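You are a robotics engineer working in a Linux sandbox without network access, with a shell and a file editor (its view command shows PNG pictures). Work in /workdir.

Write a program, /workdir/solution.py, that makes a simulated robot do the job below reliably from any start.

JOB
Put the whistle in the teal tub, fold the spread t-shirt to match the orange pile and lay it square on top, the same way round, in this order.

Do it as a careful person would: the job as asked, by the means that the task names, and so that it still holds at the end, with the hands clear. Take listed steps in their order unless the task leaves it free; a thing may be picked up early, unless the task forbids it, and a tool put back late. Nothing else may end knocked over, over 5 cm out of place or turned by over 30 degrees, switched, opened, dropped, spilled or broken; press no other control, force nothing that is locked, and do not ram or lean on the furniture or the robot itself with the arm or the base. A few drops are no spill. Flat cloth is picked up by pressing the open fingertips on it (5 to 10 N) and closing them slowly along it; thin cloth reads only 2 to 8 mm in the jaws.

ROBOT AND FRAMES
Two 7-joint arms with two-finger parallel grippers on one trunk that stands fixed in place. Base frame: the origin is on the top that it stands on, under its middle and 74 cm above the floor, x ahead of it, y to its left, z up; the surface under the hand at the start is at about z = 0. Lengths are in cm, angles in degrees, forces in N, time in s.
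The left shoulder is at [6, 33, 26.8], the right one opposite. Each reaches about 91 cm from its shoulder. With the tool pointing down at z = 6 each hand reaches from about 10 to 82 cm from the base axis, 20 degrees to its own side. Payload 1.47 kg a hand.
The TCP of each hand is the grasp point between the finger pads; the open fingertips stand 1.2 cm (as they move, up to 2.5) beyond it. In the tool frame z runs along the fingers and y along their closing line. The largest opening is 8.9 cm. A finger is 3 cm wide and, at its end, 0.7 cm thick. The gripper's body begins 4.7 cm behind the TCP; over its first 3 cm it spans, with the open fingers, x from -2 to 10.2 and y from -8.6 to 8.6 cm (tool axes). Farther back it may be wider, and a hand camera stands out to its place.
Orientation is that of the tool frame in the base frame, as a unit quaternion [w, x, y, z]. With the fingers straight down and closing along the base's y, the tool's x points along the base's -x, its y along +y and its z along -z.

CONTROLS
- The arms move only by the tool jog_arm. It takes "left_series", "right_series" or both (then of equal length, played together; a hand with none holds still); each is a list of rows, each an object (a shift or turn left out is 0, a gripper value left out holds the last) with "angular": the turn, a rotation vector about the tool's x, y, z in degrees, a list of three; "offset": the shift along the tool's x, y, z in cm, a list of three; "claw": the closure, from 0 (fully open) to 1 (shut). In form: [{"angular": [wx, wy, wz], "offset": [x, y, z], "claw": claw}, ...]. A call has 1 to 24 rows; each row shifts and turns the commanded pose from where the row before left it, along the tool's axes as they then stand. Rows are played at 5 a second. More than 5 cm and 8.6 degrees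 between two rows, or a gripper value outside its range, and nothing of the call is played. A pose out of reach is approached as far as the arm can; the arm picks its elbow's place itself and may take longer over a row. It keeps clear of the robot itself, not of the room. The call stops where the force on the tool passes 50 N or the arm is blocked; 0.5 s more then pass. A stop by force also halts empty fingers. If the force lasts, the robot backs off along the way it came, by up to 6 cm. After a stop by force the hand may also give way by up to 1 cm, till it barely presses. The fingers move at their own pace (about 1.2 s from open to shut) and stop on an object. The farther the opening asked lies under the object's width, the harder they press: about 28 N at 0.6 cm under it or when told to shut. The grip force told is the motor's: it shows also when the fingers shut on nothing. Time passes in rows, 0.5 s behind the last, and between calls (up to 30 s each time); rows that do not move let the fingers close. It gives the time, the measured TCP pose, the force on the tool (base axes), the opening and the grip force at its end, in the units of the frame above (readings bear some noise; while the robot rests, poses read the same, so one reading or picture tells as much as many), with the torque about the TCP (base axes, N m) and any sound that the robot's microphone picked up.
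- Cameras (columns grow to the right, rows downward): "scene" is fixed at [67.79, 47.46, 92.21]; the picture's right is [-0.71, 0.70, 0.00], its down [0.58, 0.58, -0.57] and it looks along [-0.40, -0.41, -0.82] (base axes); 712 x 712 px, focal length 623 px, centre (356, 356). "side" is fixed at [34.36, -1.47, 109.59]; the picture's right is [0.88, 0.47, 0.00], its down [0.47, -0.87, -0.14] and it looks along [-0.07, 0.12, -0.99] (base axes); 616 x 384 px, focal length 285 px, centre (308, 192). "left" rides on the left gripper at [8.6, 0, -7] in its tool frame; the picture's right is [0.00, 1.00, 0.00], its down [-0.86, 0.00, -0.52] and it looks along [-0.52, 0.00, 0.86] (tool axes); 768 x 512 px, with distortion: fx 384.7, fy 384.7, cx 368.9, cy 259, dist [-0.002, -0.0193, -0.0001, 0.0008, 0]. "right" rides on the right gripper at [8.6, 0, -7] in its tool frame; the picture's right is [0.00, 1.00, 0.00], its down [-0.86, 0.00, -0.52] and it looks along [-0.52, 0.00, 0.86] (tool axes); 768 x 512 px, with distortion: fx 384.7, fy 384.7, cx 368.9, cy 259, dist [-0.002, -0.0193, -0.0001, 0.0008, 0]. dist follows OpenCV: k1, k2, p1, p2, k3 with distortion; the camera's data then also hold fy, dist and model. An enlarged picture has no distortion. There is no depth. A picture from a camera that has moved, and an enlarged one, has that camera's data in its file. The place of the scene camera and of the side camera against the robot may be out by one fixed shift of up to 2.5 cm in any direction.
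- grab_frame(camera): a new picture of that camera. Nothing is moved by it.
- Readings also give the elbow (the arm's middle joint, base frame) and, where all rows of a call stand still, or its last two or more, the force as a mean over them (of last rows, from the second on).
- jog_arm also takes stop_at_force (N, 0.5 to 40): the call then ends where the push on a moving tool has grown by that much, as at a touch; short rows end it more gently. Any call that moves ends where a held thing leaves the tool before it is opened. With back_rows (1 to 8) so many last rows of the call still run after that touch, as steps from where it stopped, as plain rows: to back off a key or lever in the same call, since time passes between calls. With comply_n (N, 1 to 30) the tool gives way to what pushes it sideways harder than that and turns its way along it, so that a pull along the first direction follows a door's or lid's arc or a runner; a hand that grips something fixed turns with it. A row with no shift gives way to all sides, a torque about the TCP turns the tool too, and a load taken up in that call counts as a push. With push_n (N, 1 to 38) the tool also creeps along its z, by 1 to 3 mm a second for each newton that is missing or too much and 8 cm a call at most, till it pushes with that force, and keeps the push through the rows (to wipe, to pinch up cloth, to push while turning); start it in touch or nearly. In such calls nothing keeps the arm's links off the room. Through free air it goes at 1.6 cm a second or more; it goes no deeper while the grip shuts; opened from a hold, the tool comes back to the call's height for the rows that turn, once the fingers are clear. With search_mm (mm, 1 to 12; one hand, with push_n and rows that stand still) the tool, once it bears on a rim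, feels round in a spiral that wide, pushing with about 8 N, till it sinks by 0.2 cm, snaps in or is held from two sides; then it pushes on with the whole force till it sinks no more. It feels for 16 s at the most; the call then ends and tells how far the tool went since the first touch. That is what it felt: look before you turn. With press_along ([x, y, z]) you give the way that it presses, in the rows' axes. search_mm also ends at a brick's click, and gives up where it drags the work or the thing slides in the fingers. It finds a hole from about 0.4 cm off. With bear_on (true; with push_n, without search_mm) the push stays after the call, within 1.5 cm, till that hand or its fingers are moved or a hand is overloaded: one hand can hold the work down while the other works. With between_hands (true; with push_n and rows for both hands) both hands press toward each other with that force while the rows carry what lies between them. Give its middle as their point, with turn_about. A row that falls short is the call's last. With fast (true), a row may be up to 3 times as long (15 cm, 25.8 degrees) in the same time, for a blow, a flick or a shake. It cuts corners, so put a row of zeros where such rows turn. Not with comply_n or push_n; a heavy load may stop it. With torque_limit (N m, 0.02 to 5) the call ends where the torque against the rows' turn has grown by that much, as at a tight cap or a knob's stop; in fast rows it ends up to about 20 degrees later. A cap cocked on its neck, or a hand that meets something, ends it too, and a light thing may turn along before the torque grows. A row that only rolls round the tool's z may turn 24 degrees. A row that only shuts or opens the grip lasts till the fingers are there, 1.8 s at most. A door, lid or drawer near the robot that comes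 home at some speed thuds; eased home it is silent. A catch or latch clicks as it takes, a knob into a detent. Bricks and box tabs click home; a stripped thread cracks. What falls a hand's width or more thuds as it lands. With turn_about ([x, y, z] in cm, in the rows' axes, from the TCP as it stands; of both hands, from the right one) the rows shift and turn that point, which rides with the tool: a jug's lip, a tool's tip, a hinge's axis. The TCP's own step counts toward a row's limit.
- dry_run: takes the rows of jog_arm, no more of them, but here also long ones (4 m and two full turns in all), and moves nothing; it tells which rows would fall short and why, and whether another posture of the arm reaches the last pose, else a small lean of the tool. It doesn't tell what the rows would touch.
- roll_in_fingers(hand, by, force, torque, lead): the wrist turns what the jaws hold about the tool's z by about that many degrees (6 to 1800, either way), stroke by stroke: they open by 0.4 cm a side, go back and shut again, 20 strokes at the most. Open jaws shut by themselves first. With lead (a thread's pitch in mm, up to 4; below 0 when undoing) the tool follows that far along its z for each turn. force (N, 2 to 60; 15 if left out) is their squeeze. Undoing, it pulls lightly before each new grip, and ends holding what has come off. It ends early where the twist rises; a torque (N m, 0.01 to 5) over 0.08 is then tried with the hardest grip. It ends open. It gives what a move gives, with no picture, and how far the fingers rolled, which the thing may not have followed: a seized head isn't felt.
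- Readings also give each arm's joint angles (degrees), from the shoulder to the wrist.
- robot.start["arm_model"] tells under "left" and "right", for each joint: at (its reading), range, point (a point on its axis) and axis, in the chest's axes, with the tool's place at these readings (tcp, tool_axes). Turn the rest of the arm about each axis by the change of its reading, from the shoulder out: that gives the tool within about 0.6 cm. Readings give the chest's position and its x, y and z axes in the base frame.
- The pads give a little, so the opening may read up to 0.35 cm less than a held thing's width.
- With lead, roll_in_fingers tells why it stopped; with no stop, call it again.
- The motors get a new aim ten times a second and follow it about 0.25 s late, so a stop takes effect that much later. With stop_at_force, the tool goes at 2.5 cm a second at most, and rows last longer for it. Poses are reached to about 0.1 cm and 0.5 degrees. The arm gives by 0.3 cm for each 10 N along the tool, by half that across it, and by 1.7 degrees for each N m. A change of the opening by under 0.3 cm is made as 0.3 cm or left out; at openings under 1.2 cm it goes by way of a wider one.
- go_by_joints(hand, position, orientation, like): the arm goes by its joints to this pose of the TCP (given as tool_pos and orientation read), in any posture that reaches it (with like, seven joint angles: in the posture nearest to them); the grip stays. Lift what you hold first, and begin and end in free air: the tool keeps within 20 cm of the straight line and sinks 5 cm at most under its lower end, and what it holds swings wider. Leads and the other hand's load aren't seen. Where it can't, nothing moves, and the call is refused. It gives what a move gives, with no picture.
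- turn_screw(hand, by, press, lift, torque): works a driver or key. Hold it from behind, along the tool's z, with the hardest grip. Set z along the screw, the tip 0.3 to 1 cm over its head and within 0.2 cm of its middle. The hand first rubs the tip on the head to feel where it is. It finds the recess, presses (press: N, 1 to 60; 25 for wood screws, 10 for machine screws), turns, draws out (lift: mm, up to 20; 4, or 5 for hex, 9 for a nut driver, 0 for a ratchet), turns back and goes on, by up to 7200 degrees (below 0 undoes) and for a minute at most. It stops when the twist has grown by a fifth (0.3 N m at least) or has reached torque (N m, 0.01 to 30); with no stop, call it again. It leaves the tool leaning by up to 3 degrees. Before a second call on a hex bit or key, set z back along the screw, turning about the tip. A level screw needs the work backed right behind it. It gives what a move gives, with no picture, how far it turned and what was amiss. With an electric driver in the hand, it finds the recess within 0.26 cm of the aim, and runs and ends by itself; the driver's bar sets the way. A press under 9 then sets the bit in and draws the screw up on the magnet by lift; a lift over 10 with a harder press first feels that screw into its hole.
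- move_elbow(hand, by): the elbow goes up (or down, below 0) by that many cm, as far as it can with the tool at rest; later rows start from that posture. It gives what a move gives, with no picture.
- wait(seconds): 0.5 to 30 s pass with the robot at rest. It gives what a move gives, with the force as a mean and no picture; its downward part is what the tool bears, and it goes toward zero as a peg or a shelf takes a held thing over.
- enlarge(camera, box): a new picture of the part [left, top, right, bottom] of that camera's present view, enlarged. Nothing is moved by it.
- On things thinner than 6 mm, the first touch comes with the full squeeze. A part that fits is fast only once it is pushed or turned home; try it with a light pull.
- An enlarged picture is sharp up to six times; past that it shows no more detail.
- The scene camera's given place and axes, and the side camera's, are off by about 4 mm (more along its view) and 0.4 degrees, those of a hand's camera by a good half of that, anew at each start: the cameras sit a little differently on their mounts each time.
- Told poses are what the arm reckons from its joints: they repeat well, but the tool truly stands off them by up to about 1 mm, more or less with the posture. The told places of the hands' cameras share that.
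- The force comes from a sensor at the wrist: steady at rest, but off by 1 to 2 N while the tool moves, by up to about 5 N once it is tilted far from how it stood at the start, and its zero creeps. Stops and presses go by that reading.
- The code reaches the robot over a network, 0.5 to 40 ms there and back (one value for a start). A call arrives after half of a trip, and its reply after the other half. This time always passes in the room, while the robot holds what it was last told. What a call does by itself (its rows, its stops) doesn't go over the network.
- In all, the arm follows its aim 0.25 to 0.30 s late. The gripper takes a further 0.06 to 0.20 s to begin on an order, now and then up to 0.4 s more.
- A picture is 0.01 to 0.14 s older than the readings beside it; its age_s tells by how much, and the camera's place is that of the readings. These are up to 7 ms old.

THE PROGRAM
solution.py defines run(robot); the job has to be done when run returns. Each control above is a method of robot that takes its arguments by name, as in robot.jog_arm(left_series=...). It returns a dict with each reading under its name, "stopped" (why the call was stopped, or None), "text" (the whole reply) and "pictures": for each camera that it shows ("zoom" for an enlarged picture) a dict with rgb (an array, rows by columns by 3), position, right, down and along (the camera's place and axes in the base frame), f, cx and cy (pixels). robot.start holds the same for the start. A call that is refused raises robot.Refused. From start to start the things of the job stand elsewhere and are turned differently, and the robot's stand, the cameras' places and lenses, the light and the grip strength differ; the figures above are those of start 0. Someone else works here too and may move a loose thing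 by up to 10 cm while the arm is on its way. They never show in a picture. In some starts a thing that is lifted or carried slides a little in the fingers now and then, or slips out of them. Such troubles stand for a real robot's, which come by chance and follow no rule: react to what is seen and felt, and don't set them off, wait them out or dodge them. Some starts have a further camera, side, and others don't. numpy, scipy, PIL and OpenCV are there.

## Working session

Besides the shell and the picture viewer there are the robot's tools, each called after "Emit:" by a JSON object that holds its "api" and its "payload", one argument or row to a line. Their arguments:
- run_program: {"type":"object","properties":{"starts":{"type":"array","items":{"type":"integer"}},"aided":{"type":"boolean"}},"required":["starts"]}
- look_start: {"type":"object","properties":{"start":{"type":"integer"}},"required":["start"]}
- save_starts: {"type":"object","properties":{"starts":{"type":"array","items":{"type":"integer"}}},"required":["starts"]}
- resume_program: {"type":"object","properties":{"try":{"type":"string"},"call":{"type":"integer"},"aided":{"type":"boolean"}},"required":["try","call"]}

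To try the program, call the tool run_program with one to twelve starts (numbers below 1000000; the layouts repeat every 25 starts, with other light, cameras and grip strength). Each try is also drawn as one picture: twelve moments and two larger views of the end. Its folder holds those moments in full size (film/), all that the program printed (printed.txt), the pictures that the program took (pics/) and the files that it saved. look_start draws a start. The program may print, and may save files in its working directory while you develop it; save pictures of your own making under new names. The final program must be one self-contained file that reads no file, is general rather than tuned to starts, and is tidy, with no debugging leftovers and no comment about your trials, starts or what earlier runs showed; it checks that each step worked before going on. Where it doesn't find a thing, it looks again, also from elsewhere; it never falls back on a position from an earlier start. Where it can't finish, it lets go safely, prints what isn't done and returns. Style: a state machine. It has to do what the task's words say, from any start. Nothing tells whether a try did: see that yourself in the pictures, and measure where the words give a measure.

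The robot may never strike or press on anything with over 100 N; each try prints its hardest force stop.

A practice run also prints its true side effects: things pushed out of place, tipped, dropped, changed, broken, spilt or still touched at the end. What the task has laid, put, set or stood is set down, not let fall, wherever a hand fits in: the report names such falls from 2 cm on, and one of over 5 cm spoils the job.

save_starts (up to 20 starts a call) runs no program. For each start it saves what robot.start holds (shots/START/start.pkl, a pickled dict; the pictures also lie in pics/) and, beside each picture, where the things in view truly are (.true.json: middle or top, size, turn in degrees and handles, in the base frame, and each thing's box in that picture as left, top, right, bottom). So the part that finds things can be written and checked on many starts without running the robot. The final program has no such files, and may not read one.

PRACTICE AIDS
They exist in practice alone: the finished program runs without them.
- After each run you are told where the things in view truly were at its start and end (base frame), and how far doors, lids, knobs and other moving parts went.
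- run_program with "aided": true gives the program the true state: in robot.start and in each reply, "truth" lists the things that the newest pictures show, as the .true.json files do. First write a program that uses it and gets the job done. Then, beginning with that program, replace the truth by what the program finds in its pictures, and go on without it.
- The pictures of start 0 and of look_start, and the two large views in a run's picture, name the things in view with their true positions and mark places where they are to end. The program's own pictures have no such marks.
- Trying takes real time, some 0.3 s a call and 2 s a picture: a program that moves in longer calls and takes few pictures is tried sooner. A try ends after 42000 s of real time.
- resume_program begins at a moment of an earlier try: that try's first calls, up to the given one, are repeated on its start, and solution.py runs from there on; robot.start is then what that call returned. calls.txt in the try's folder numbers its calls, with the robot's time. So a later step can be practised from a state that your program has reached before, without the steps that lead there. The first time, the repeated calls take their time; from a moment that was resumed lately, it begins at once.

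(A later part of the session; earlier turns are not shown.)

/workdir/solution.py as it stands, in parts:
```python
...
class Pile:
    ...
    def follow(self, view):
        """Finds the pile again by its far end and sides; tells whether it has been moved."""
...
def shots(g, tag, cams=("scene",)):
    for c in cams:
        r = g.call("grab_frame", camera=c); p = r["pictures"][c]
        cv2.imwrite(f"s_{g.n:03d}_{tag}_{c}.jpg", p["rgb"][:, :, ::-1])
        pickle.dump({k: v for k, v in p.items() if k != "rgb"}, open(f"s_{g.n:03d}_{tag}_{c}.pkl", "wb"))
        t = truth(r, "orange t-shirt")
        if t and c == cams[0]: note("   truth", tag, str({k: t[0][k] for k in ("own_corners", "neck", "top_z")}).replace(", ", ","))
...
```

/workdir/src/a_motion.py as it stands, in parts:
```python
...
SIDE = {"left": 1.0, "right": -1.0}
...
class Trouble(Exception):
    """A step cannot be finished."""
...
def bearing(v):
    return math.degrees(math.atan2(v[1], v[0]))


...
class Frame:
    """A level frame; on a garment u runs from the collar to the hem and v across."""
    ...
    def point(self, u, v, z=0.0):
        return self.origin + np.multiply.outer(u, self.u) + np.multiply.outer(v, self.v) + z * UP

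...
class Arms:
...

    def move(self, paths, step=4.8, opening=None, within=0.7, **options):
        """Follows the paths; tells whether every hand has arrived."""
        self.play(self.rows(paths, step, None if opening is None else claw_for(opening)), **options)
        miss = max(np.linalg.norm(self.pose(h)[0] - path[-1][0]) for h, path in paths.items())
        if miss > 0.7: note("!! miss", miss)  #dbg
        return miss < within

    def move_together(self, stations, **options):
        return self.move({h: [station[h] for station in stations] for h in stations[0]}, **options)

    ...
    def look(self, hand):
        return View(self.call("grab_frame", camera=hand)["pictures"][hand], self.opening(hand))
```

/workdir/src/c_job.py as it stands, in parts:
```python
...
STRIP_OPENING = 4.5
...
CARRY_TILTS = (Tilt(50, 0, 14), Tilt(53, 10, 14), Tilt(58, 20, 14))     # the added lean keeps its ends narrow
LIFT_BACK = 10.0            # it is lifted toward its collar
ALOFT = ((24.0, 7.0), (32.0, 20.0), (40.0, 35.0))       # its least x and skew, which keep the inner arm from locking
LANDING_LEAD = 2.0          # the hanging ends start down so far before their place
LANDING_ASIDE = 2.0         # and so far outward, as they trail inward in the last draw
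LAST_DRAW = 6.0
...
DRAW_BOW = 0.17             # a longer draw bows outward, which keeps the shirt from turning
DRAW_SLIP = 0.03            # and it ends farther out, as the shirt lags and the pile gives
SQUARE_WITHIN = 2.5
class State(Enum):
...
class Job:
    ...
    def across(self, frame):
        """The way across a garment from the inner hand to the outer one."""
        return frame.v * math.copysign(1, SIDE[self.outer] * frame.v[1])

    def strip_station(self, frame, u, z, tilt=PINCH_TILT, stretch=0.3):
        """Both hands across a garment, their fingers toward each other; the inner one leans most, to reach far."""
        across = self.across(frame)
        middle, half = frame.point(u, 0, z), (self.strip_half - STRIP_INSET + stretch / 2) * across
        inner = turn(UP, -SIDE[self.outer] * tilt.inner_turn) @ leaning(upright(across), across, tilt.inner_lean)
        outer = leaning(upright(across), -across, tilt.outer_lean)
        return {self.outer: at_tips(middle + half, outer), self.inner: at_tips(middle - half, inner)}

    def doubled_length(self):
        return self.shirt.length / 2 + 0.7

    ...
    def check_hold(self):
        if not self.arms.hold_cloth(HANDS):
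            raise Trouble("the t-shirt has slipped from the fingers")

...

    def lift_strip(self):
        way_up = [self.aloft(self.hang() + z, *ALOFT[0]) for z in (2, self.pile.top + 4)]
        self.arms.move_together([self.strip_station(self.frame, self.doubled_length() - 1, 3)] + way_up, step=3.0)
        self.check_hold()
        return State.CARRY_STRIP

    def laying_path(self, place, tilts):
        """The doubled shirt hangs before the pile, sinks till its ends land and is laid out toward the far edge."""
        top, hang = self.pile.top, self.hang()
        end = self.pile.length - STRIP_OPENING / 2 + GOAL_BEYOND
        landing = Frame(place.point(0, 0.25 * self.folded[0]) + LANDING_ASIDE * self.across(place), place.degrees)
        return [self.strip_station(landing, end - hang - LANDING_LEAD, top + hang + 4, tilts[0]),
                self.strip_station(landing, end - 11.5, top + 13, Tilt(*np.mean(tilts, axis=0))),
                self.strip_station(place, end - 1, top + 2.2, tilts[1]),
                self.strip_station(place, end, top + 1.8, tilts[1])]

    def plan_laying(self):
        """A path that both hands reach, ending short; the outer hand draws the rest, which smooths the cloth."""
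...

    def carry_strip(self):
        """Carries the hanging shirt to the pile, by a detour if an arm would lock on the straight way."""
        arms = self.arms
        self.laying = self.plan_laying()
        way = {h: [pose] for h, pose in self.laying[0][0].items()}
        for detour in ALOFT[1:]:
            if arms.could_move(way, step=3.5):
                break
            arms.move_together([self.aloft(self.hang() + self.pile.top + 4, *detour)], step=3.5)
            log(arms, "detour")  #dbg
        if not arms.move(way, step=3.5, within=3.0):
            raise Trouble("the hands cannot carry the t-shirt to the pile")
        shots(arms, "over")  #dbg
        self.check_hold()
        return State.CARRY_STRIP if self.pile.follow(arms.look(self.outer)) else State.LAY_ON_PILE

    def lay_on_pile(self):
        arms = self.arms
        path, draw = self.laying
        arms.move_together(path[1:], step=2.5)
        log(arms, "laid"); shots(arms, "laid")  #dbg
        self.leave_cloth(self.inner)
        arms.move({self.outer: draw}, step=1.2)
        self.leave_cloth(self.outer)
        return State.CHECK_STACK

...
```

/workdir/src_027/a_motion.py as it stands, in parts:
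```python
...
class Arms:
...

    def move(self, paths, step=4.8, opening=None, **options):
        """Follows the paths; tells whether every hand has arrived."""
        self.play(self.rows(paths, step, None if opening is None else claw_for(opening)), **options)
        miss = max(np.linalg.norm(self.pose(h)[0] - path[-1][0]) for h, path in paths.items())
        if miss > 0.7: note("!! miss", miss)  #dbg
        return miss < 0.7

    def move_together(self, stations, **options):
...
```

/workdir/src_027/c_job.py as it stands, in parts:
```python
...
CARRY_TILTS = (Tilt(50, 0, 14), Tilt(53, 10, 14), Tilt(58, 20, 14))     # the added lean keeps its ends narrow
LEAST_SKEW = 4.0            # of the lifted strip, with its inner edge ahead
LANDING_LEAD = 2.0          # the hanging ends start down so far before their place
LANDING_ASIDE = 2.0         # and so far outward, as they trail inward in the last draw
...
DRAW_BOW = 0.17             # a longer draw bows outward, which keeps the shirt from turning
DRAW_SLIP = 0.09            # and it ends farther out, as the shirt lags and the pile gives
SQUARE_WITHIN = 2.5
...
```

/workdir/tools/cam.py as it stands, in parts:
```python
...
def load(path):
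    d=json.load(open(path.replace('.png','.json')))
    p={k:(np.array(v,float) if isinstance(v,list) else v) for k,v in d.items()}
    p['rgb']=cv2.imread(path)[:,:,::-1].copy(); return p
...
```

```bash
cd /workdir && grep -h CASE runs/029_*/log.txt | grep "real 0" | cut -c1-90; cp src_027/a_motion.py src_027/c_job.py src/ && python3 - <<'E'
p='src/a_motion.py'; s=open(p).read()
s=s.replace("def move(self, paths, step=4.8, opening=None, **options):","def move(self, paths, step=4.8, opening=None, within=0.7, **options):")
s=s.replace("        return miss < 0.7\n","        return miss < within\n"); open(p,'w').write(s)
p='src/c_job.py'; s=open(p).read()
s=s.replace('''LEAST_SKEW = 4.0            # of the lifted strip, with its inner edge ahead
''','''LIFT_BACK = 10.0            # it is lifted toward its collar
NEAREST_LIFT = 26.0         # but to no smaller x than this
LIFT_SKEW = 10.0            # and, if it lies near, with its inner edge turned so far ahead
''')
s=s.replace("DRAW_SLIP = 0.09 ","DRAW_SLIP = 0.03 ")
old=s[s.index("    def lift_strip(self):"):s.index("    def laying_path(")]
new='''    def lift_strip(self):
        """Lifts toward the collar, keeping the inner wrist away from its shoulder, where the arm would lock."""
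        side, u = SIDE[self.outer], self.doubled_length()
        hang = u - STRIP_OPENING / 2
        x, y, _ = self.frame.point(u - LIFT_BACK, 0)
        skew = side * bearing(self.across(self.frame)) - 90
        least_skew = min(LIFT_SKEW, LIFT_SKEW + 1.5 * (NEAREST_LIFT - 3 - x))
        aloft = Frame((max(x, NEAREST_LIFT), y), self.frame.degrees + side * max(0.0, least_skew - skew))
        way_up = [self.strip_station(aloft, 0, z, CARRY_TILTS[0]) for z in (hang + 2, self.pile.top + hang + 4)]
        self.arms.move_together([self.strip_station(self.frame, u - 1, 3)] + way_up, step=3.0)
        self.check_hold()
        return State.CARRY_STRIP

'''
s=s.replace(old,new)
old=s[s.index("    def carry_strip(self):"):s.index("    def lay_on_pile(")]
new='''    def carry_strip(self):
        arms = self.arms
        self.laying = self.plan_laying()
        if not arms.move_together(self.laying[0][:1], step=3.5, within=3.0):
            raise Trouble("the hands cannot carry the t-shirt to the pile")
        shots(arms, "over")  #dbg
        self.check_hold()
        return State.CARRY_STRIP if self.pile.follow(arms.look(self.outer)) else State.LAY_ON_PILE

'''
s=s.replace(old,new); open(p,'w').write(s)
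E
python3 tools/build.py final; awk 'length>120' solution.py; grep -c dbg solution.py; python3 -m pyflakes solution.py 2>&1 | head; cp solution.py final_031.py
python3 - <<'E'
import json,math
for L in range(25):
    t=[]
    for c in('scene',):
        a=json.load(open(f'/workdir/shots/{L}/pics/000_{c}.true.json')); t+=a['things'] if isinstance(a,dict) else a
    s=[x for x in t if x['name']=='orange t-shirt'][0]; P=[x for x in t if x['name'].startswith('folded') and 'centre' in x]
    c=s['own_corners']; n=s['neck']; h=[(c[0][i]+c[1][i])/2 for i in range(2)]
    print(L,'x %.0f y %.0f skew %.0f'%((h[0]+n[0])/2,(h[1]+n[1])/2,math.degrees(math.atan2(h[1]-n[1],h[0]-n[0]))),'pile',round(P[0]['centre'][1]) if P else None,end=' | ')
E
```

```text
CASE 0 -3 pred 1 real 0 1111 32.4 -1.8 -11 35 [123,-69,-34] [127,-69,-56]
CASE 24 7 pred 1 real 0 1111 31.0 3.1 -7 45 [118,13,41] [143,-73,-61]
CASE 0 -3 pred 0 real 0 0111 31.5 -0.9 -18 55 [133,-63,-45] [142,-73,-64]
CASE 0 -3 pred 1 real 0 1111 33.8 3.4 -8 35 [106,16,43] [133,-63,-53]
CASE 22 0 pred 1 real 0 1111 33.8 0.9 -14 45 [100,7,35] [134,-67,-56]
1276 lines
0
python3.13: No module named pyflakes
0 x 34 y 1 skew 8 pile 45 | 1 x 38 y -9 skew 4 pile 35 | 2 x 36 y 1 skew 4 pile 45 | 3 x 35 y -5 skew 10 pile 40 | 4 x 36 y 1 skew 4 pile 45 | 5 x 33 y 2 skew 5 pile 45 | 6 x 32 y -4 skew 4 pile 45 | 7 x 34 y 6 skew 5 pile 55 | 8 x 33 y -7 skew 5 pile 35 | 9 x 32 y 2 skew 1 pile 45 | 10 x 35 y -4 skew 0 pile 45 | 11 x 33 y 0 skew 5 pile 45 | 12 x 39 y 2 skew 3 pile 45 | 13 x 37 y -7 skew 2 pile 35 | 14 x 35 y -0 skew 3 pile 45 | 15 x 38 y -8 skew 6 pile 35 | 16 x 30 y -7 skew -179 pile -55 | 17 x 34 y 7 skew -10 pile 55 | 18 x 37 y 9 skew 6 pile 55 | 19 x 35 y -1 skew -1 pile 45 | 20 x 38 y 2 skew 3 pile 45 | 21 x 36 y 7 skew 5 pile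 55 | 22 x 35 y 6 skew 3 pile 55 | 23 x 38 y 11 skew 7 pile 55 | 24 x 35 y 9 skew -2 pile 55 | 
```

Emit:
{"api": "run_program", "payload": {
  "starts": [767,766,756,753,755,758,761,762,764,765,768,774]
}}

```text
start 767: the program ran to its end; ended at 140 s after 93 calls; force stops 0; side effects: none; picture: runs/031_start767/film.png
truly, at the start (base frame, cm): whistle middle [43.6, -24.4, 0.9], turned 88.0 degrees; teal tub top [13.8, 46.8, 0.4], turned 117.0 degrees; orange t-shirt middle [31.9, 7.0, 0.2], its own corners (two of the hem, then the upper outer ends) [[54.4, -15.3, 0.2], [60.6, 20.6, 0.3], [24.0, 36.2, 0.3], [14.8, -17.9, 0.3]], the middle of its top edge [9.8, 10.8, 0.2], 100% lying open; folded orange t-shirt middle [45.5, 55.3, 3.1], turned 91.0 degrees; folded orange t-shirt middle [44.7, 54.8, 1.0], turned 89.0 degrees; teal tub middle [13.8, 46.8, 2.0], turned 117.0 degrees
truly, at the end (base frame, cm): whistle middle [13.1, 45.7, 1.3], turned 120.0 degrees; teal tub top [13.6, 46.7, 0.4], turned 116.0 degrees; orange t-shirt middle [46.1, 55.0, 5.4], its own corners (two of the hem, then the upper outer ends) [[34.8, 48.3, 5.0], [34.8, 58.6, 5.1], [42.3, 50.7, 5.4], [40.1, 52.8, 4.7]], the middle of its top edge [34.0, 55.9, 4.5], 27% lying open; folded orange t-shirt middle [45.6, 55.3, 3.1], turned 91.0 degrees; folded orange t-shirt middle [44.7, 54.8, 1.0], turned 89.0 degrees; teal tub middle [13.6, 46.7, 2.0], turned 116.0 degrees

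start 766: the program ran to its end; ended at 161 s after 112 calls; force stops 0; side effects: none; picture: runs/031_start766/film.png
truly, at the start (base frame, cm): whistle middle [37.8, 27.3, 0.9], turned -135.0 degrees; teal tub top [39.6, -58.1, 0.4], turned -77.0 degrees; orange t-shirt middle [31.4, -6.7, 0.2], its own corners (two of the hem, then the upper outer ends) [[5.2, 11.1, 0.2], [5.7, -25.3, 0.3], [44.5, -33.9, 0.3], [43.7, 21.0, 0.3]], the middle of its top edge [53.8, -6.3, 0.2], 100% lying open; teal tub middle [39.6, -58.1, 2.0], turned -77.0 degrees; folded orange t-shirt middle [14.5, -55.3, 3.1], turned -89.0 degrees; folded orange t-shirt middle [15.3, -54.8, 1.0], turned -91.0 degrees
truly, at the end (base frame, cm): whistle middle [40.0, -58.7, 1.3], turned 116.0 degrees; teal tub top [39.6, -58.1, 0.4], turned -77.0 degrees; orange t-shirt middle [13.9, -56.3, 5.2], its own corners (two of the hem, then the upper outer ends) [[24.8, -47.2, 4.7], [24.7, -60.4, 5.2], [20.7, -53.9, 5.5], [19.7, -52.6, 4.7]], the middle of its top edge [25.8, -57.1, 3.8], 30% lying open; folded orange t-shirt middle [13.5, -55.7, 3.1], turned -91.0 degrees; folded orange t-shirt middle [15.1, -55.0, 1.0], turned -92.0 degrees

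start 756: the program ran to its end; ended at 158 s after 115 calls; force stops 0; side effects: none; picture: runs/031_start756/film.png
truly, at the start (base frame, cm): whistle middle [40.4, -38.8, 0.9], turned -112.0 degrees; teal tub top [18.1, 48.2, 0.4], turned 126.0 degrees; orange t-shirt middle [30.1, -4.0, 0.2], its own corners (two of the hem, then the upper outer ends) [[57.3, -20.4, 0.2], [54.7, 16.0, 0.3], [15.5, 22.5, 0.3], [19.4, -32.2, 0.3]], the middle of its top edge [7.8, -5.5, 0.2], 100% lying open; folded orange t-shirt middle [45.5, 45.3, 3.1], turned 91.0 degrees; folded orange t-shirt middle [44.7, 44.8, 1.0], turned 89.0 degrees; teal tub middle [18.1, 48.2, 2.0], turned 126.0 degrees
truly, at the end (base frame, cm): whistle middle [17.1, 48.0, 1.3], turned -41.0 degrees; teal tub top [18.1, 48.2, 0.4], turned 126.0 degrees; orange t-shirt middle [46.3, 46.0, 5.7], its own corners (two of the hem, then the upper outer ends) [[36.8, 36.5, 4.7], [35.3, 47.9, 5.2], [40.5, 42.7, 5.3], [41.5, 50.9, 5.7]], the middle of its top edge [33.8, 46.6, 4.3], 27% lying open; folded orange t-shirt middle [45.5, 45.3, 3.1], turned 91.0 degrees; folded orange t-shirt middle [44.7, 44.8, 1.0], turned 89.0 degrees; teal tub middle [18.1, 48.2, 2.0], turned 126.0 degrees

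start 753: the program ran to its end; ended at 161 s after 114 calls; force stops 0; side effects: none; picture: runs/031_start753/film.png
truly, at the start (base frame, cm): whistle middle [49.8, -34.1, 0.9], turned -58.0 degrees; teal tub top [18.5, 38.7, 0.4], turned 108.0 degrees; orange t-shirt middle [32.8, -5.5, 0.2], its own corners (two of the hem, then the upper outer ends) [[61.6, -18.8, 0.2], [55.1, 17.1, 0.3], [15.5, 19.3, 0.3], [25.2, -34.7, 0.3]], the middle of its top edge [10.8, -9.4, 0.2], 100% lying open; folded orange t-shirt middle [45.5, 40.3, 3.1], turned 91.0 degrees; folded orange t-shirt middle [44.7, 39.8, 1.0], turned 89.0 degrees; teal tub middle [18.5, 38.7, 2.0], turned 108.0 degrees
truly, at the end (base frame, cm): whistle middle [17.6, 38.1, 1.3], turned 115.0 degrees; teal tub top [18.4, 38.6, 0.4], turned 109.0 degrees; orange t-shirt middle [46.0, 40.8, 5.3], its own corners (two of the hem, then the upper outer ends) [[33.7, 34.5, 4.5], [34.9, 45.4, 4.9], [40.0, 38.4, 5.0], [41.0, 44.2, 5.6]], the middle of its top edge [34.2, 40.2, 4.4], 28% lying open; folded orange t-shirt middle [45.6, 40.3, 3.1], turned 91.0 degrees; folded orange t-shirt middle [44.7, 39.8, 1.0], turned 89.0 degrees; teal tub middle [18.4, 38.6, 2.0], turned 109.0 degrees

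start 755: the program ran to its end; ended at 146 s after 98 calls; force stops 0; side effects: none; picture: runs/031_start755/film.png
truly, at the start (base frame, cm): whistle middle [47.3, -29.2, 0.9], turned -80.0 degrees; teal tub top [14.4, 46.4, 0.4], turned 76.0 degrees; orange t-shirt middle [30.9, 1.9, 0.2], its own corners (two of the hem, then the upper outer ends) [[58.3, -14.1, 0.2], [55.3, 22.2, 0.3], [16.0, 28.2, 0.3], [20.5, -26.5, 0.3]], the middle of its top edge [8.6, 0.1, 0.2], 100% lying open; folded orange t-shirt middle [45.5, 45.3, 3.1], turned 91.0 degrees; folded orange t-shirt middle [44.7, 44.8, 1.0], turned 89.0 degrees
truly, at the end (base frame, cm): whistle middle [14.6, 47.0, 1.3], turned -134.0 degrees; teal tub top [14.4, 47.0, 0.4], turned 76.0 degrees; orange t-shirt middle [46.0, 45.2, 5.6], its own corners (two of the hem, then the upper outer ends) [[33.9, 40.9, 4.9], [36.1, 54.4, 4.6], [41.9, 39.4, 6.1], [39.7, 45.0, 5.2]], the middle of its top edge [33.8, 44.7, 4.6], 27% lying open; folded orange t-shirt middle [45.5, 45.3, 3.1], turned 91.0 degrees; folded orange t-shirt middle [44.7, 44.8, 1.0], turned 89.0 degrees; teal tub middle [14.4, 47.0, 2.0], turned 76.0 degrees

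start 758: the program ran to its end; ended at 135 s after 97 calls; force stops 0; side effects: none; picture: runs/031_start758/film.png
truly, at the start (base frame, cm): whistle middle [33.0, -37.2, 0.9], turned -102.0 degrees; teal tub top [21.3, 30.9, 0.4], turned 80.0 degrees; orange t-shirt middle [31.4, -7.2, 0.2], its own corners (two of the hem, then the upper outer ends) [[58.9, -23.0, 0.2], [55.6, 13.4, 0.3], [16.2, 19.0, 0.3], [21.3, -35.7, 0.3]], the middle of its top edge [9.1, -9.3, 0.2], 100% lying open; folded orange t-shirt middle [45.5, 35.3, 3.1], turned 91.0 degrees; folded orange t-shirt middle [44.7, 34.8, 1.0], turned 89.0 degrees; teal tub middle [21.3, 30.9, 2.0], turned 80.0 degrees
truly, at the end (base frame, cm): whistle middle [19.8, 30.7, 1.3], turned -91.0 degrees; teal tub top [21.2, 30.9, 0.4], turned 80.0 degrees; orange t-shirt middle [46.2, 35.5, 5.6], its own corners (two of the hem, then the upper outer ends) [[34.9, 27.9, 4.6], [36.1, 38.3, 4.6], [40.4, 36.9, 5.6], [41.0, 39.3, 6.7]], the middle of its top edge [33.9, 35.4, 4.3], 27% lying open; folded orange t-shirt middle [45.5, 35.3, 3.1], turned 91.0 degrees; folded orange t-shirt middle [44.7, 34.8, 1.0], turned 89.0 degrees; teal tub middle [21.2, 30.9, 2.0], turned 80.0 degrees

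start 761: the program ran to its end; ended at 131 s after 97 calls; force stops 0; side effects: none; picture: runs/031_start761/film.png
truly, at the start (base frame, cm): whistle middle [39.1, -24.7, 0.9], turned -64.0 degrees; teal tub top [20.2, 38.9, 0.4], turned 103.0 degrees; orange t-shirt middle [31.1, 0.3, 0.2], its own corners (two of the hem, then the upper outer ends) [[58.6, -15.5, 0.2], [55.3, 20.8, 0.3], [16.0, 26.5, 0.3], [20.9, -28.1, 0.3]], the middle of its top edge [8.8, -1.7, 0.2], 100% lying open; folded orange t-shirt middle [45.5, 45.3, 3.1], turned 91.0 degrees; folded orange t-shirt middle [44.7, 44.8, 1.0], turned 89.0 degrees; teal tub middle [20.2, 38.9, 2.0], turned 103.0 degrees
truly, at the end (base frame, cm): whistle middle [18.8, 38.4, 1.3], turned -63.0 degrees; teal tub top [20.2, 38.9, 0.4], turned 102.0 degrees; orange t-shirt middle [46.1, 46.3, 5.6], its own corners (two of the hem, then the upper outer ends) [[34.4, 42.3, 4.6], [37.8, 47.0, 5.5], [41.6, 45.3, 5.1], [42.5, 49.1, 6.5]], the middle of its top edge [34.1, 46.8, 4.3], 25% lying open; folded orange t-shirt middle [45.5, 45.3, 3.1], turned 91.0 degrees; folded orange t-shirt middle [44.7, 44.8, 1.0], turned 89.0 degrees; teal tub middle [20.2, 38.9, 2.0], turned 102.0 degrees

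start 762: the program ran to its end; ended at 169 s after 113 calls; force stops 0; side effects: none; picture: runs/031_start762/film.png
truly, at the start (base frame, cm): whistle middle [19.2, -30.1, 0.9], turned -56.0 degrees; teal tub top [19.5, 38.6, 0.4], turned 107.0 degrees; orange t-shirt middle [36.8, 1.6, 0.2], its own corners (two of the hem, then the upper outer ends) [[63.7, -15.3, 0.2], [61.8, 21.2, 0.3], [22.8, 28.4, 0.3], [25.5, -26.4, 0.3]], the middle of its top edge [14.4, 0.5, 0.2], 100% lying open; folded orange t-shirt middle [45.5, 45.3, 3.1], turned 91.0 degrees; folded orange t-shirt middle [44.7, 44.8, 1.0], turned 89.0 degrees; teal tub middle [19.5, 38.6, 2.0], turned 107.0 degrees
truly, at the end (base frame, cm): whistle middle [18.5, 38.3, 1.3], turned 112.0 degrees; teal tub top [19.5, 38.6, 0.4], turned 107.0 degrees; orange t-shirt middle [46.1, 45.1, 5.5], its own corners (two of the hem, then the upper outer ends) [[34.4, 37.4, 4.8], [35.1, 50.8, 4.6], [42.1, 40.8, 5.5], [41.2, 43.3, 5.0]], the middle of its top edge [33.7, 45.7, 4.2], 28% lying open; folded orange t-shirt middle [45.6, 45.3, 3.1], turned 91.0 degrees; folded orange t-shirt middle [44.7, 44.8, 1.0], turned 89.0 degrees; teal tub middle [19.5, 38.6, 2.0], turned 107.0 degrees

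start 764: the program ran to its end; ended at 134 s after 94 calls; force stops 0; side effects: none; picture: runs/031_start764/film.png
truly, at the start (base frame, cm): whistle middle [30.9, -31.8, 0.9], turned -123.0 degrees; teal tub top [15.4, 46.4, 0.4], turned 102.0 degrees; orange t-shirt middle [32.8, -0.4, 0.2], its own corners (two of the hem, then the upper outer ends) [[59.8, -17.0, 0.2], [57.6, 19.4, 0.3], [18.5, 26.3, 0.3], [21.8, -28.5, 0.3]], the middle of its top edge [10.4, -1.7, 0.2], 100% lying open; folded orange t-shirt middle [45.5, 45.3, 3.1], turned 91.0 degrees; folded orange t-shirt middle [44.7, 44.8, 1.0], turned 89.0 degrees; teal tub middle [15.4, 46.4, 2.0], turned 102.0 degrees
truly, at the end (base frame, cm): whistle middle [15.6, 46.2, 1.3], turned 120.0 degrees; teal tub top [15.5, 46.5, 0.4], turned 101.0 degrees; orange t-shirt middle [46.1, 45.6, 5.5], its own corners (two of the hem, then the upper outer ends) [[34.6, 41.8, 4.8], [34.1, 51.5, 4.9], [41.7, 45.1, 4.8], [42.8, 49.7, 6.3]], the middle of its top edge [34.1, 45.1, 4.3], 27% lying open; folded orange t-shirt middle [45.6, 45.3, 3.1], turned 91.0 degrees; folded orange t-shirt middle [44.7, 44.8, 1.0], turned 89.0 degrees; teal tub middle [15.5, 46.5, 2.0], turned 101.0 degrees

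start 765: the program ran to its end; ended at 163 s after 118 calls; force stops 0; side effects: none; picture: runs/031_start765/film.png
truly, at the start (base frame, cm): whistle middle [55.1, -31.3, 0.9], turned 95.0 degrees; teal tub top [20.2, 37.4, 0.4], turned 117.0 degrees; orange t-shirt middle [36.1, -8.6, 0.2], its own corners (two of the hem, then the upper outer ends) [[63.9, -23.9, 0.2], [59.9, 12.4, 0.3], [20.5, 17.3, 0.3], [26.5, -37.3, 0.3]], the middle of its top edge [13.8, -11.1, 0.2], 100% lying open; folded orange t-shirt middle [45.5, 35.3, 3.1], turned 91.0 degrees; folded orange t-shirt middle [44.7, 34.8, 1.0], turned 89.0 degrees; teal tub middle [20.2, 37.4, 2.0], turned 117.0 degrees
truly, at the end (base frame, cm): whistle middle [19.4, 37.2, 1.3], turned 129.0 degrees; teal tub top [20.2, 37.4, 0.4], turned 118.0 degrees; orange t-shirt middle [46.0, 36.1, 5.5], its own corners (two of the hem, then the upper outer ends) [[35.1, 28.4, 4.6], [35.2, 40.2, 5.1], [39.9, 34.4, 4.7], [40.8, 39.5, 6.1]], the middle of its top edge [34.0, 36.4, 4.3], 28% lying open; folded orange t-shirt middle [45.5, 35.3, 3.1], turned 91.0 degrees; folded orange t-shirt middle [44.7, 34.8, 1.0], turned 89.0 degrees; teal tub middle [20.2, 37.4, 2.0], turned 118.0 degrees

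start 768: the program ran to its end; ended at 134 s after 94 calls; force stops 0; side effects: none; picture: runs/031_start768/film.png
truly, at the start (base frame, cm): whistle middle [32.4, -18.5, 0.9], turned -122.0 degrees; teal tub top [15.7, 46.0, 0.4], turned 105.0 degrees; orange t-shirt middle [35.1, 9.0, 0.2], its own corners (two of the hem, then the upper outer ends) [[62.8, -6.5, 0.2], [59.1, 29.8, 0.3], [19.7, 35.0, 0.3], [25.3, -19.6, 0.3]], the middle of its top edge [12.8, 6.7, 0.2], 100% lying open; folded orange t-shirt middle [45.5, 55.3, 3.1], turned 91.0 degrees; folded orange t-shirt middle [44.7, 54.8, 1.0], turned 89.0 degrees; teal tub middle [15.7, 46.0, 2.0], turned 105.0 degrees
truly, at the end (base frame, cm): whistle middle [15.5, 45.9, 1.3], turned 107.0 degrees; teal tub top [15.7, 46.0, 0.4], turned 105.0 degrees; orange t-shirt middle [46.2, 55.5, 5.4], its own corners (two of the hem, then the upper outer ends) [[35.0, 50.5, 5.4], [34.8, 60.2, 5.0], [42.1, 51.4, 5.8], [40.4, 53.3, 4.7]], the middle of its top edge [34.2, 56.1, 4.3], 27% lying open; folded orange t-shirt middle [45.6, 55.3, 3.1], turned 91.0 degrees; folded orange t-shirt middle [44.7, 54.8, 1.0], turned 89.0 degrees; teal tub middle [15.7, 46.0, 2.0], turned 105.0 degrees

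start 774: the program ran to its end; ended at 171 s after 112 calls; force stops 0; side effects: none; picture: runs/031_start774/film.png
truly, at the start (base frame, cm): whistle middle [11.9, -18.5, 0.9], turned -73.0 degrees; teal tub top [13.7, 54.1, 0.4], turned 60.0 degrees; orange t-shirt middle [33.6, 9.0, 0.2], its own corners (two of the hem, then the upper outer ends) [[58.7, -10.3, 0.2], [60.3, 26.1, 0.3], [22.1, 37.0, 0.3], [19.7, -17.8, 0.3]], the middle of its top edge [11.2, 10.0, 0.2], 100% lying open; folded orange t-shirt middle [45.5, 55.3, 3.1], turned 91.0 degrees; folded orange t-shirt middle [44.7, 54.8, 1.0], turned 89.0 degrees; teal tub middle [13.7, 54.1, 2.0], turned 60.0 degrees
truly, at the end (base frame, cm): whistle middle [13.7, 54.1, 1.3], turned 75.0 degrees; teal tub top [13.8, 54.2, 0.4], turned 61.0 degrees; orange t-shirt middle [45.8, 55.5, 5.4], its own corners (two of the hem, then the upper outer ends) [[34.8, 50.8, 5.0], [34.5, 59.6, 4.9], [41.6, 51.6, 5.5], [40.2, 53.6, 4.8]], the middle of its top edge [34.0, 57.2, 4.3], 27% lying open; folded orange t-shirt middle [45.6, 55.3, 3.1], turned 91.0 degrees; folded orange t-shirt middle [44.7, 54.8, 1.0], turned 89.0 degrees; teal tub middle [13.8, 54.2, 2.0], turned 61.0 degrees
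```

```bash
cd /workdir; cat runs/031_*/printed.txt | head; python3 tools/meas.py 031 | cut -c1-120; cat tools/judge.py | head -50
```

```text
753 max 23.1 mid 21.7 fold 19.8 len 25.2 | in 0.1 out 1.4 near 0.4 far 0.4 |  
755 max 21.1 mid 20.3 fold 19.6 len 25.8 | in 0.2 out -0.5 near 1.2 far 0.2 |  
756 max 22.1 mid 21.1 fold 19.1 len 25.7 | in 0.0 out 0.6 near 0.7 far 0.6 |  
758 max 21.8 mid 20.9 fold 19.9 len 25.5 | in 0.3 out 0.1 near 0.7 far 0.4 |  
761 max 20.5 mid 20.2 fold 19.0 len 26.1 | in -0.9 out -0.1 near 0.9 far 0.9 |  
762 max 22.3 mid 21.5 fold 20.0 len 25.3 | in 1.0 out -0.2 near 0.8 far 0.1 |  
764 max 21.5 mid 20.8 fold 20.0 len 25.4 | in -0.1 out 0.1 near 0.8 far 0.2 |  
765 max 22.8 mid 21.7 fold 20.2 len 25.6 | in 0.1 out 1.3 near 0.6 far 0.6 |  
766 max 24.5 mid 23.1 fold 20.6 len 25.8 | in 0.8 out 2.1 near 0.8 far 0.7 |  
767 max 21.5 mid 20.8 fold 19.5 len 25.3 | in 1.0 out -1.0 near 0.8 far 0.1 |  
768 max 22.1 mid 21.1 fold 19.9 len 25.8 | in 0.4 out 0.2 near 0.6 far 0.9 |  
774 max 20.9 mid 20.5 fold 20.1 len 25.7 | in -1.1 out 0.4 near 1.3 far 0.1 |  
031 mean [22.02 21.15 19.82 25.6   0.14  0.38  0.79  0.42] max [24.5 23.1 20.6 26.1  1.   2.1  1.3  0.9]
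"""judge.py RUN start... : top view (true pile rectangle, +-2.5) and two side views for each try"""
import sys,glob,pickle,json,cv2,numpy as np
sys.path.insert(0,'/workdir/tools')
from cam import load,loadj,project
run=sys.argv[1]; cols=[]
for s in sys.argv[2:]:
    d=glob.glob(f'/workdir/runs/{run}_*start{s}')[0] if not s.startswith('/') else s
    L=int(d.split('start')[-1].split('_')[0])%25
    t=[]
    for c in('scene','left','right'):
        a=json.load(open(f'/workdir/shots/{L}/pics/000_{c}.true.json')); t+=a['things'] if isinstance(a,dict) else a
    P=max([x for x in t if x['name']=='folded orange t-shirt' and 'centre' in x],key=lambda x:x['centre'][2])
    y=np.radians(P['yaw']-90); u=np.array([np.cos(y),np.sin(y),0]); v=np.array([-u[1],u[0],0]); c=np.array([*P['centre'][:2],0])
    f=glob.glob(d+'/s_*_top_*.jpg')
    if f: p=loadj(f[0])
    else: p=load([x for x in sorted(glob.glob(d+'/pics/*.png')) if 'scene' not in x and 'side' not in x][-1])
    R=1/8.; g=np.arange(-16.5,16.5,R)
    X=c+g[:,None,None]*u+g[None,:,None]*v+[0,0,5.3]
    a,b=project(p,X); im=cv2.remap(p['rgb'],(a-.5).astype('f4'),(b-.5).astype('f4'),cv2.INTER_CUBIC)[:,:,::-1].copy()
    for m,col in((0,(255,255,0)),(2.5,(0,255,0))):
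        q=lambda x:int(round((x+16.5)/R))
        for k in range(q(-10.75-m),q(10.75+m),5): im[q(-12.2-m),k]=col; im[q(12.2+m),k]=col
        for k in range(q(-12.2-m),q(12.2+m),5): im[k,q(-10.75-m)]=col; im[k,q(10.75+m)]=col
    cv2.putText(im,s[-12:],(2,12),0,.45,(255,0,0),1); col=[im]
    for tag in 'ab':
        f=glob.glob(d+f'/s_*_{tag}_*.jpg')
        if f:
            p=loadj(f[0]); sg=1 if (p['position']-c)@v>0 else -1
            e=unit=(c+[0,0,4]-p['position']); e/=np.linalg.norm(e); w=np.cross(u,e); w*=np.sign(w[2]); h=np.arange(8,-6.5,-R)
            X=c+[0,0,4]+h[:,None,None]*w*1.3-[0,0,3]+g[None,:,None]*u*1.4
            a,b=project(p,X); col.append(cv2.remap(p['rgb'],(a-.5).astype('f4'),(b-.5).astype('f4'),cv2.INTER_AREA)[:,:,::-1])
        else: col.append(np.zeros((116,264,3),np.uint8))
    cols.append(np.vstack(col))
rows=[np.hstack(cols[i:i+6]+[np.zeros_like(cols[0])]*(0 if len(cols)<=6 else 6-len(cols[i:i+6]))) for i in range(0,len(cols),6)]
cv2.imwrite('/workdir/view/j.png',np.vstack(rows))
```

```bash
cd /workdir && python3 tools/judge.py 031 753 755 756 758 761 762 764 765 766 767 768 774 && python3 -c "
import cv2,numpy as np
a=cv2.imread('view/j.png'); cv2.imwrite('view/j.png',np.vstack([a[:264],a[496:760]]))"
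```

```text
(no output)
```

View /workdir/view/j.png

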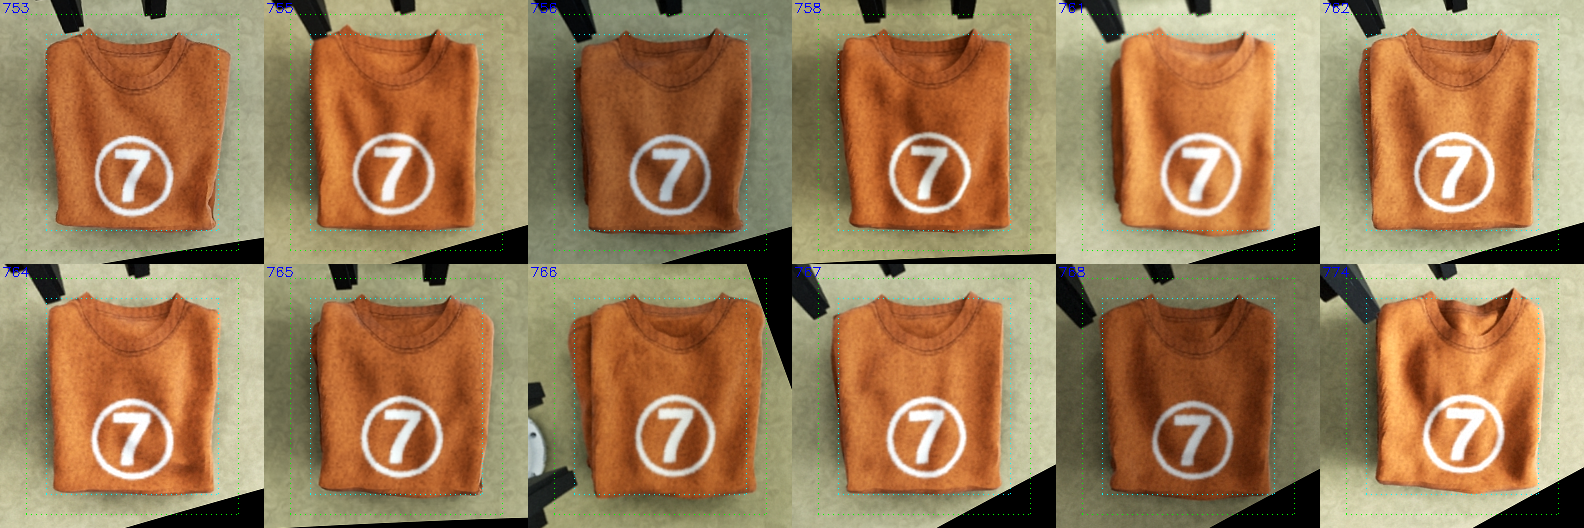

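```bash
cd /workdir && ls runs/031_start766/film | tr '\n' ' '; ls runs/031_start766/pics | tail -12 | tr '\n' ' '; tail -24 runs/031_start766/calls.txt | tr '\n' ';'; ls -d runs/*start*16 runs/*start*41 runs/*start*66 2>/dev/null | tr '\n' ' '; ls runs/021_start516 | tr '\n' ' '
```

```text
00_0s.png 01_12s.png 02_27s.png 03_45s.png 04_56s.png 05_71s.png 06_82s.png 07_94s.png 08_106s.png 09_129s.png 10_147s.png 11_161s.png 100_left.json 100_left.png 101_right.json 101_right.png 106_right.json 106_right.png 118_right.json 118_right.png 133_right.json 133_right.png 135_right.json 135_right.png 89 125.8 s jog_arm;90 126.5 s jog_arm;91 127.3 s jog_arm;92 128.0 s jog_arm;93 128.8 s jog_arm;94 131.8 s jog_arm;95 134.9 s jog_arm;96 138.7 s jog_arm;97 138.7 s grab_frame;98 143.9 s jog_arm;99 145.0 s jog_arm;100 145.0 s dry_run;101 145.0 s dry_run;102 145.0 s dry_run;103 146.5 s jog_arm;104 150.3 s jog_arm;105 151.2 s jog_arm;106 151.2 s dry_run;107 153.4 s jog_arm;108 157.9 s go_by_joints;109 159.9 s go_by_joints;110 159.9 s grab_frame;111 161.1 s jog_arm;112 161.1 s grab_frame;runs/004_start16 runs/007_start16 runs/008_start116 runs/009_start16 runs/013_start316 runs/014_start416 runs/015_start516 runs/019_start1016 runs/021_start516 runs/022_start716 runs/023_start741 runs/031_start766 calls.txt film film.png follow.jpg job_009_MEASURE_SHIRT.pkl job_018_MEASURE_SHIRT.pkl job_034_MEASURE_SHIRT.pkl job_050_MEASURE_SHIRT.pkl job_055_PINCH_STRIP.pkl job_066_CARRY_STRIP.pkl job_069_LAY_ON_PILE.pkl job_079_CHECK_STACK.pkl log.txt pics pile.pkl plan_005.jpg plan_012.jpg plan_023.jpg plan_039.jpg plan_055.jpg printed.txt s_068_over_scene.jpg s_068_over_scene.pkl s_071_laid_scene.jpg s_071_laid_scene.pkl s_086_top_right.jpg s_086_top_right.pkl s_089_b_right.jpg s_089_b_right.pkl solution.py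 
```

View /workdir/runs/031_start766/film.png

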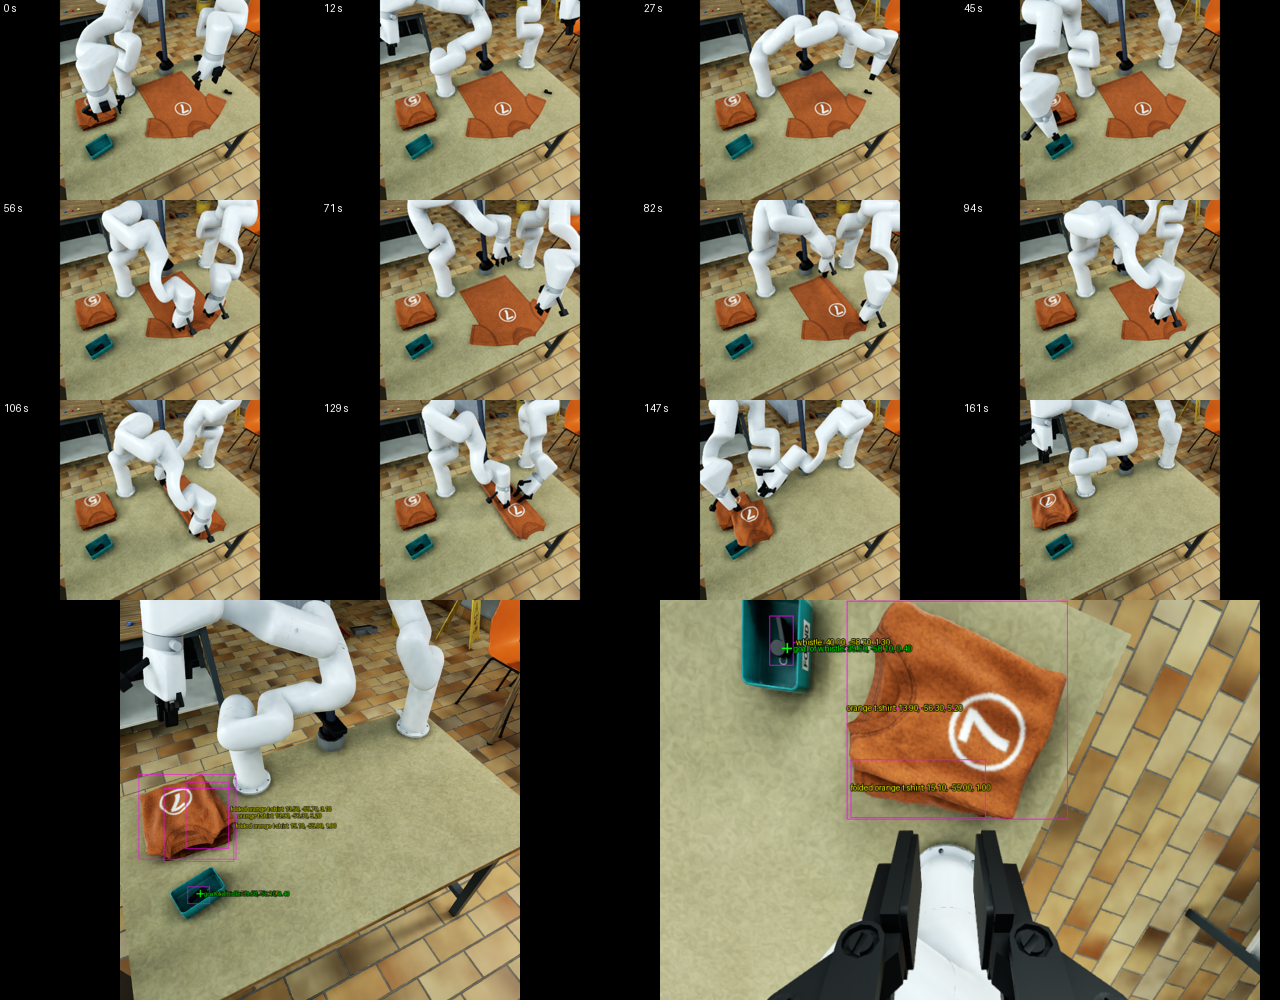

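```bash
cd /workdir && python3 tools/judge.py x $PWD/runs/013_start316 $PWD/runs/014_start416 $PWD/runs/015_start516 $PWD/runs/021_start516 $PWD/runs/022_start716 $PWD/runs/023_start741 && python3 -c "
import cv2,numpy as np
a=cv2.imread('view/j.png')[:264]
b=[cv2.resize(cv2.imread(f)[200:560,0:360],(396,396),interpolation=cv2.INTER_CUBIC) for f in ('runs/021_start516/s_068_over_scene.jpg','runs/021_start516/s_071_laid_scene.jpg','runs/031_start766/film/10_147s.png','runs/031_start766/film/11_161s.png')]
cv2.imwrite('view/j.png',np.vstack([a,np.hstack(b)]))"; grep -E "laying|laid|stack|!!" runs/021_start516/log.txt | cut -c1-260
```

```text
[32] side laid t=46.3 real=642 l [56.0,9.1,3.4] F[-0.6,-0.6,0.3] w0.36 J[20,31,6,108,-4,40,30] | r [12.4,8.0,3.6] F[1.0,-0.4,0.8] w0.36 J[32,16,47,139,-24,32,97]
[48] side laid t=68.5 real=1221 l [13.0,-9.5,3.5] F[0.2,-0.2,0.5] w0.4 J[31,21,48,135,-28,35,103] | r [56.5,-7.7,3.4] F[-0.8,0.7,0.3] w0.36 J[23,33,4,105,-3,42,26]
laying 16.75 ((55, 0, 20), (55, 0, 20)) [-0.87, -0.48, 0.0]
[70] laid t=110.3 real=2517 l [19.4,-41.6,8.1] F[-0.2,-0.6,0.4] w0.63 J[57,56,33,94,18,-21,-46] | r [19.6,-53.0,8.5] F[0.6,1.4,0.2] w0.63 J[-32,-18,-32,158,-1,56,28]
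!! dry left hand would fall short: row 1, 2 (row 1: the arm would meet the other arm; short by 0.8 cm and 0.0 degrees; no clear posture reaches the last pose from here; it does with the tool turned by [-11.0, 6.0, -9.0] degrees about the base axes)
!! refused right [14.4, -39.2, 18.5] [-0.02, 0.68, -0.73] [0.02, -0.73, -0.68]
stack 2.6 2.3 0.52 -1.67 -0.22
```

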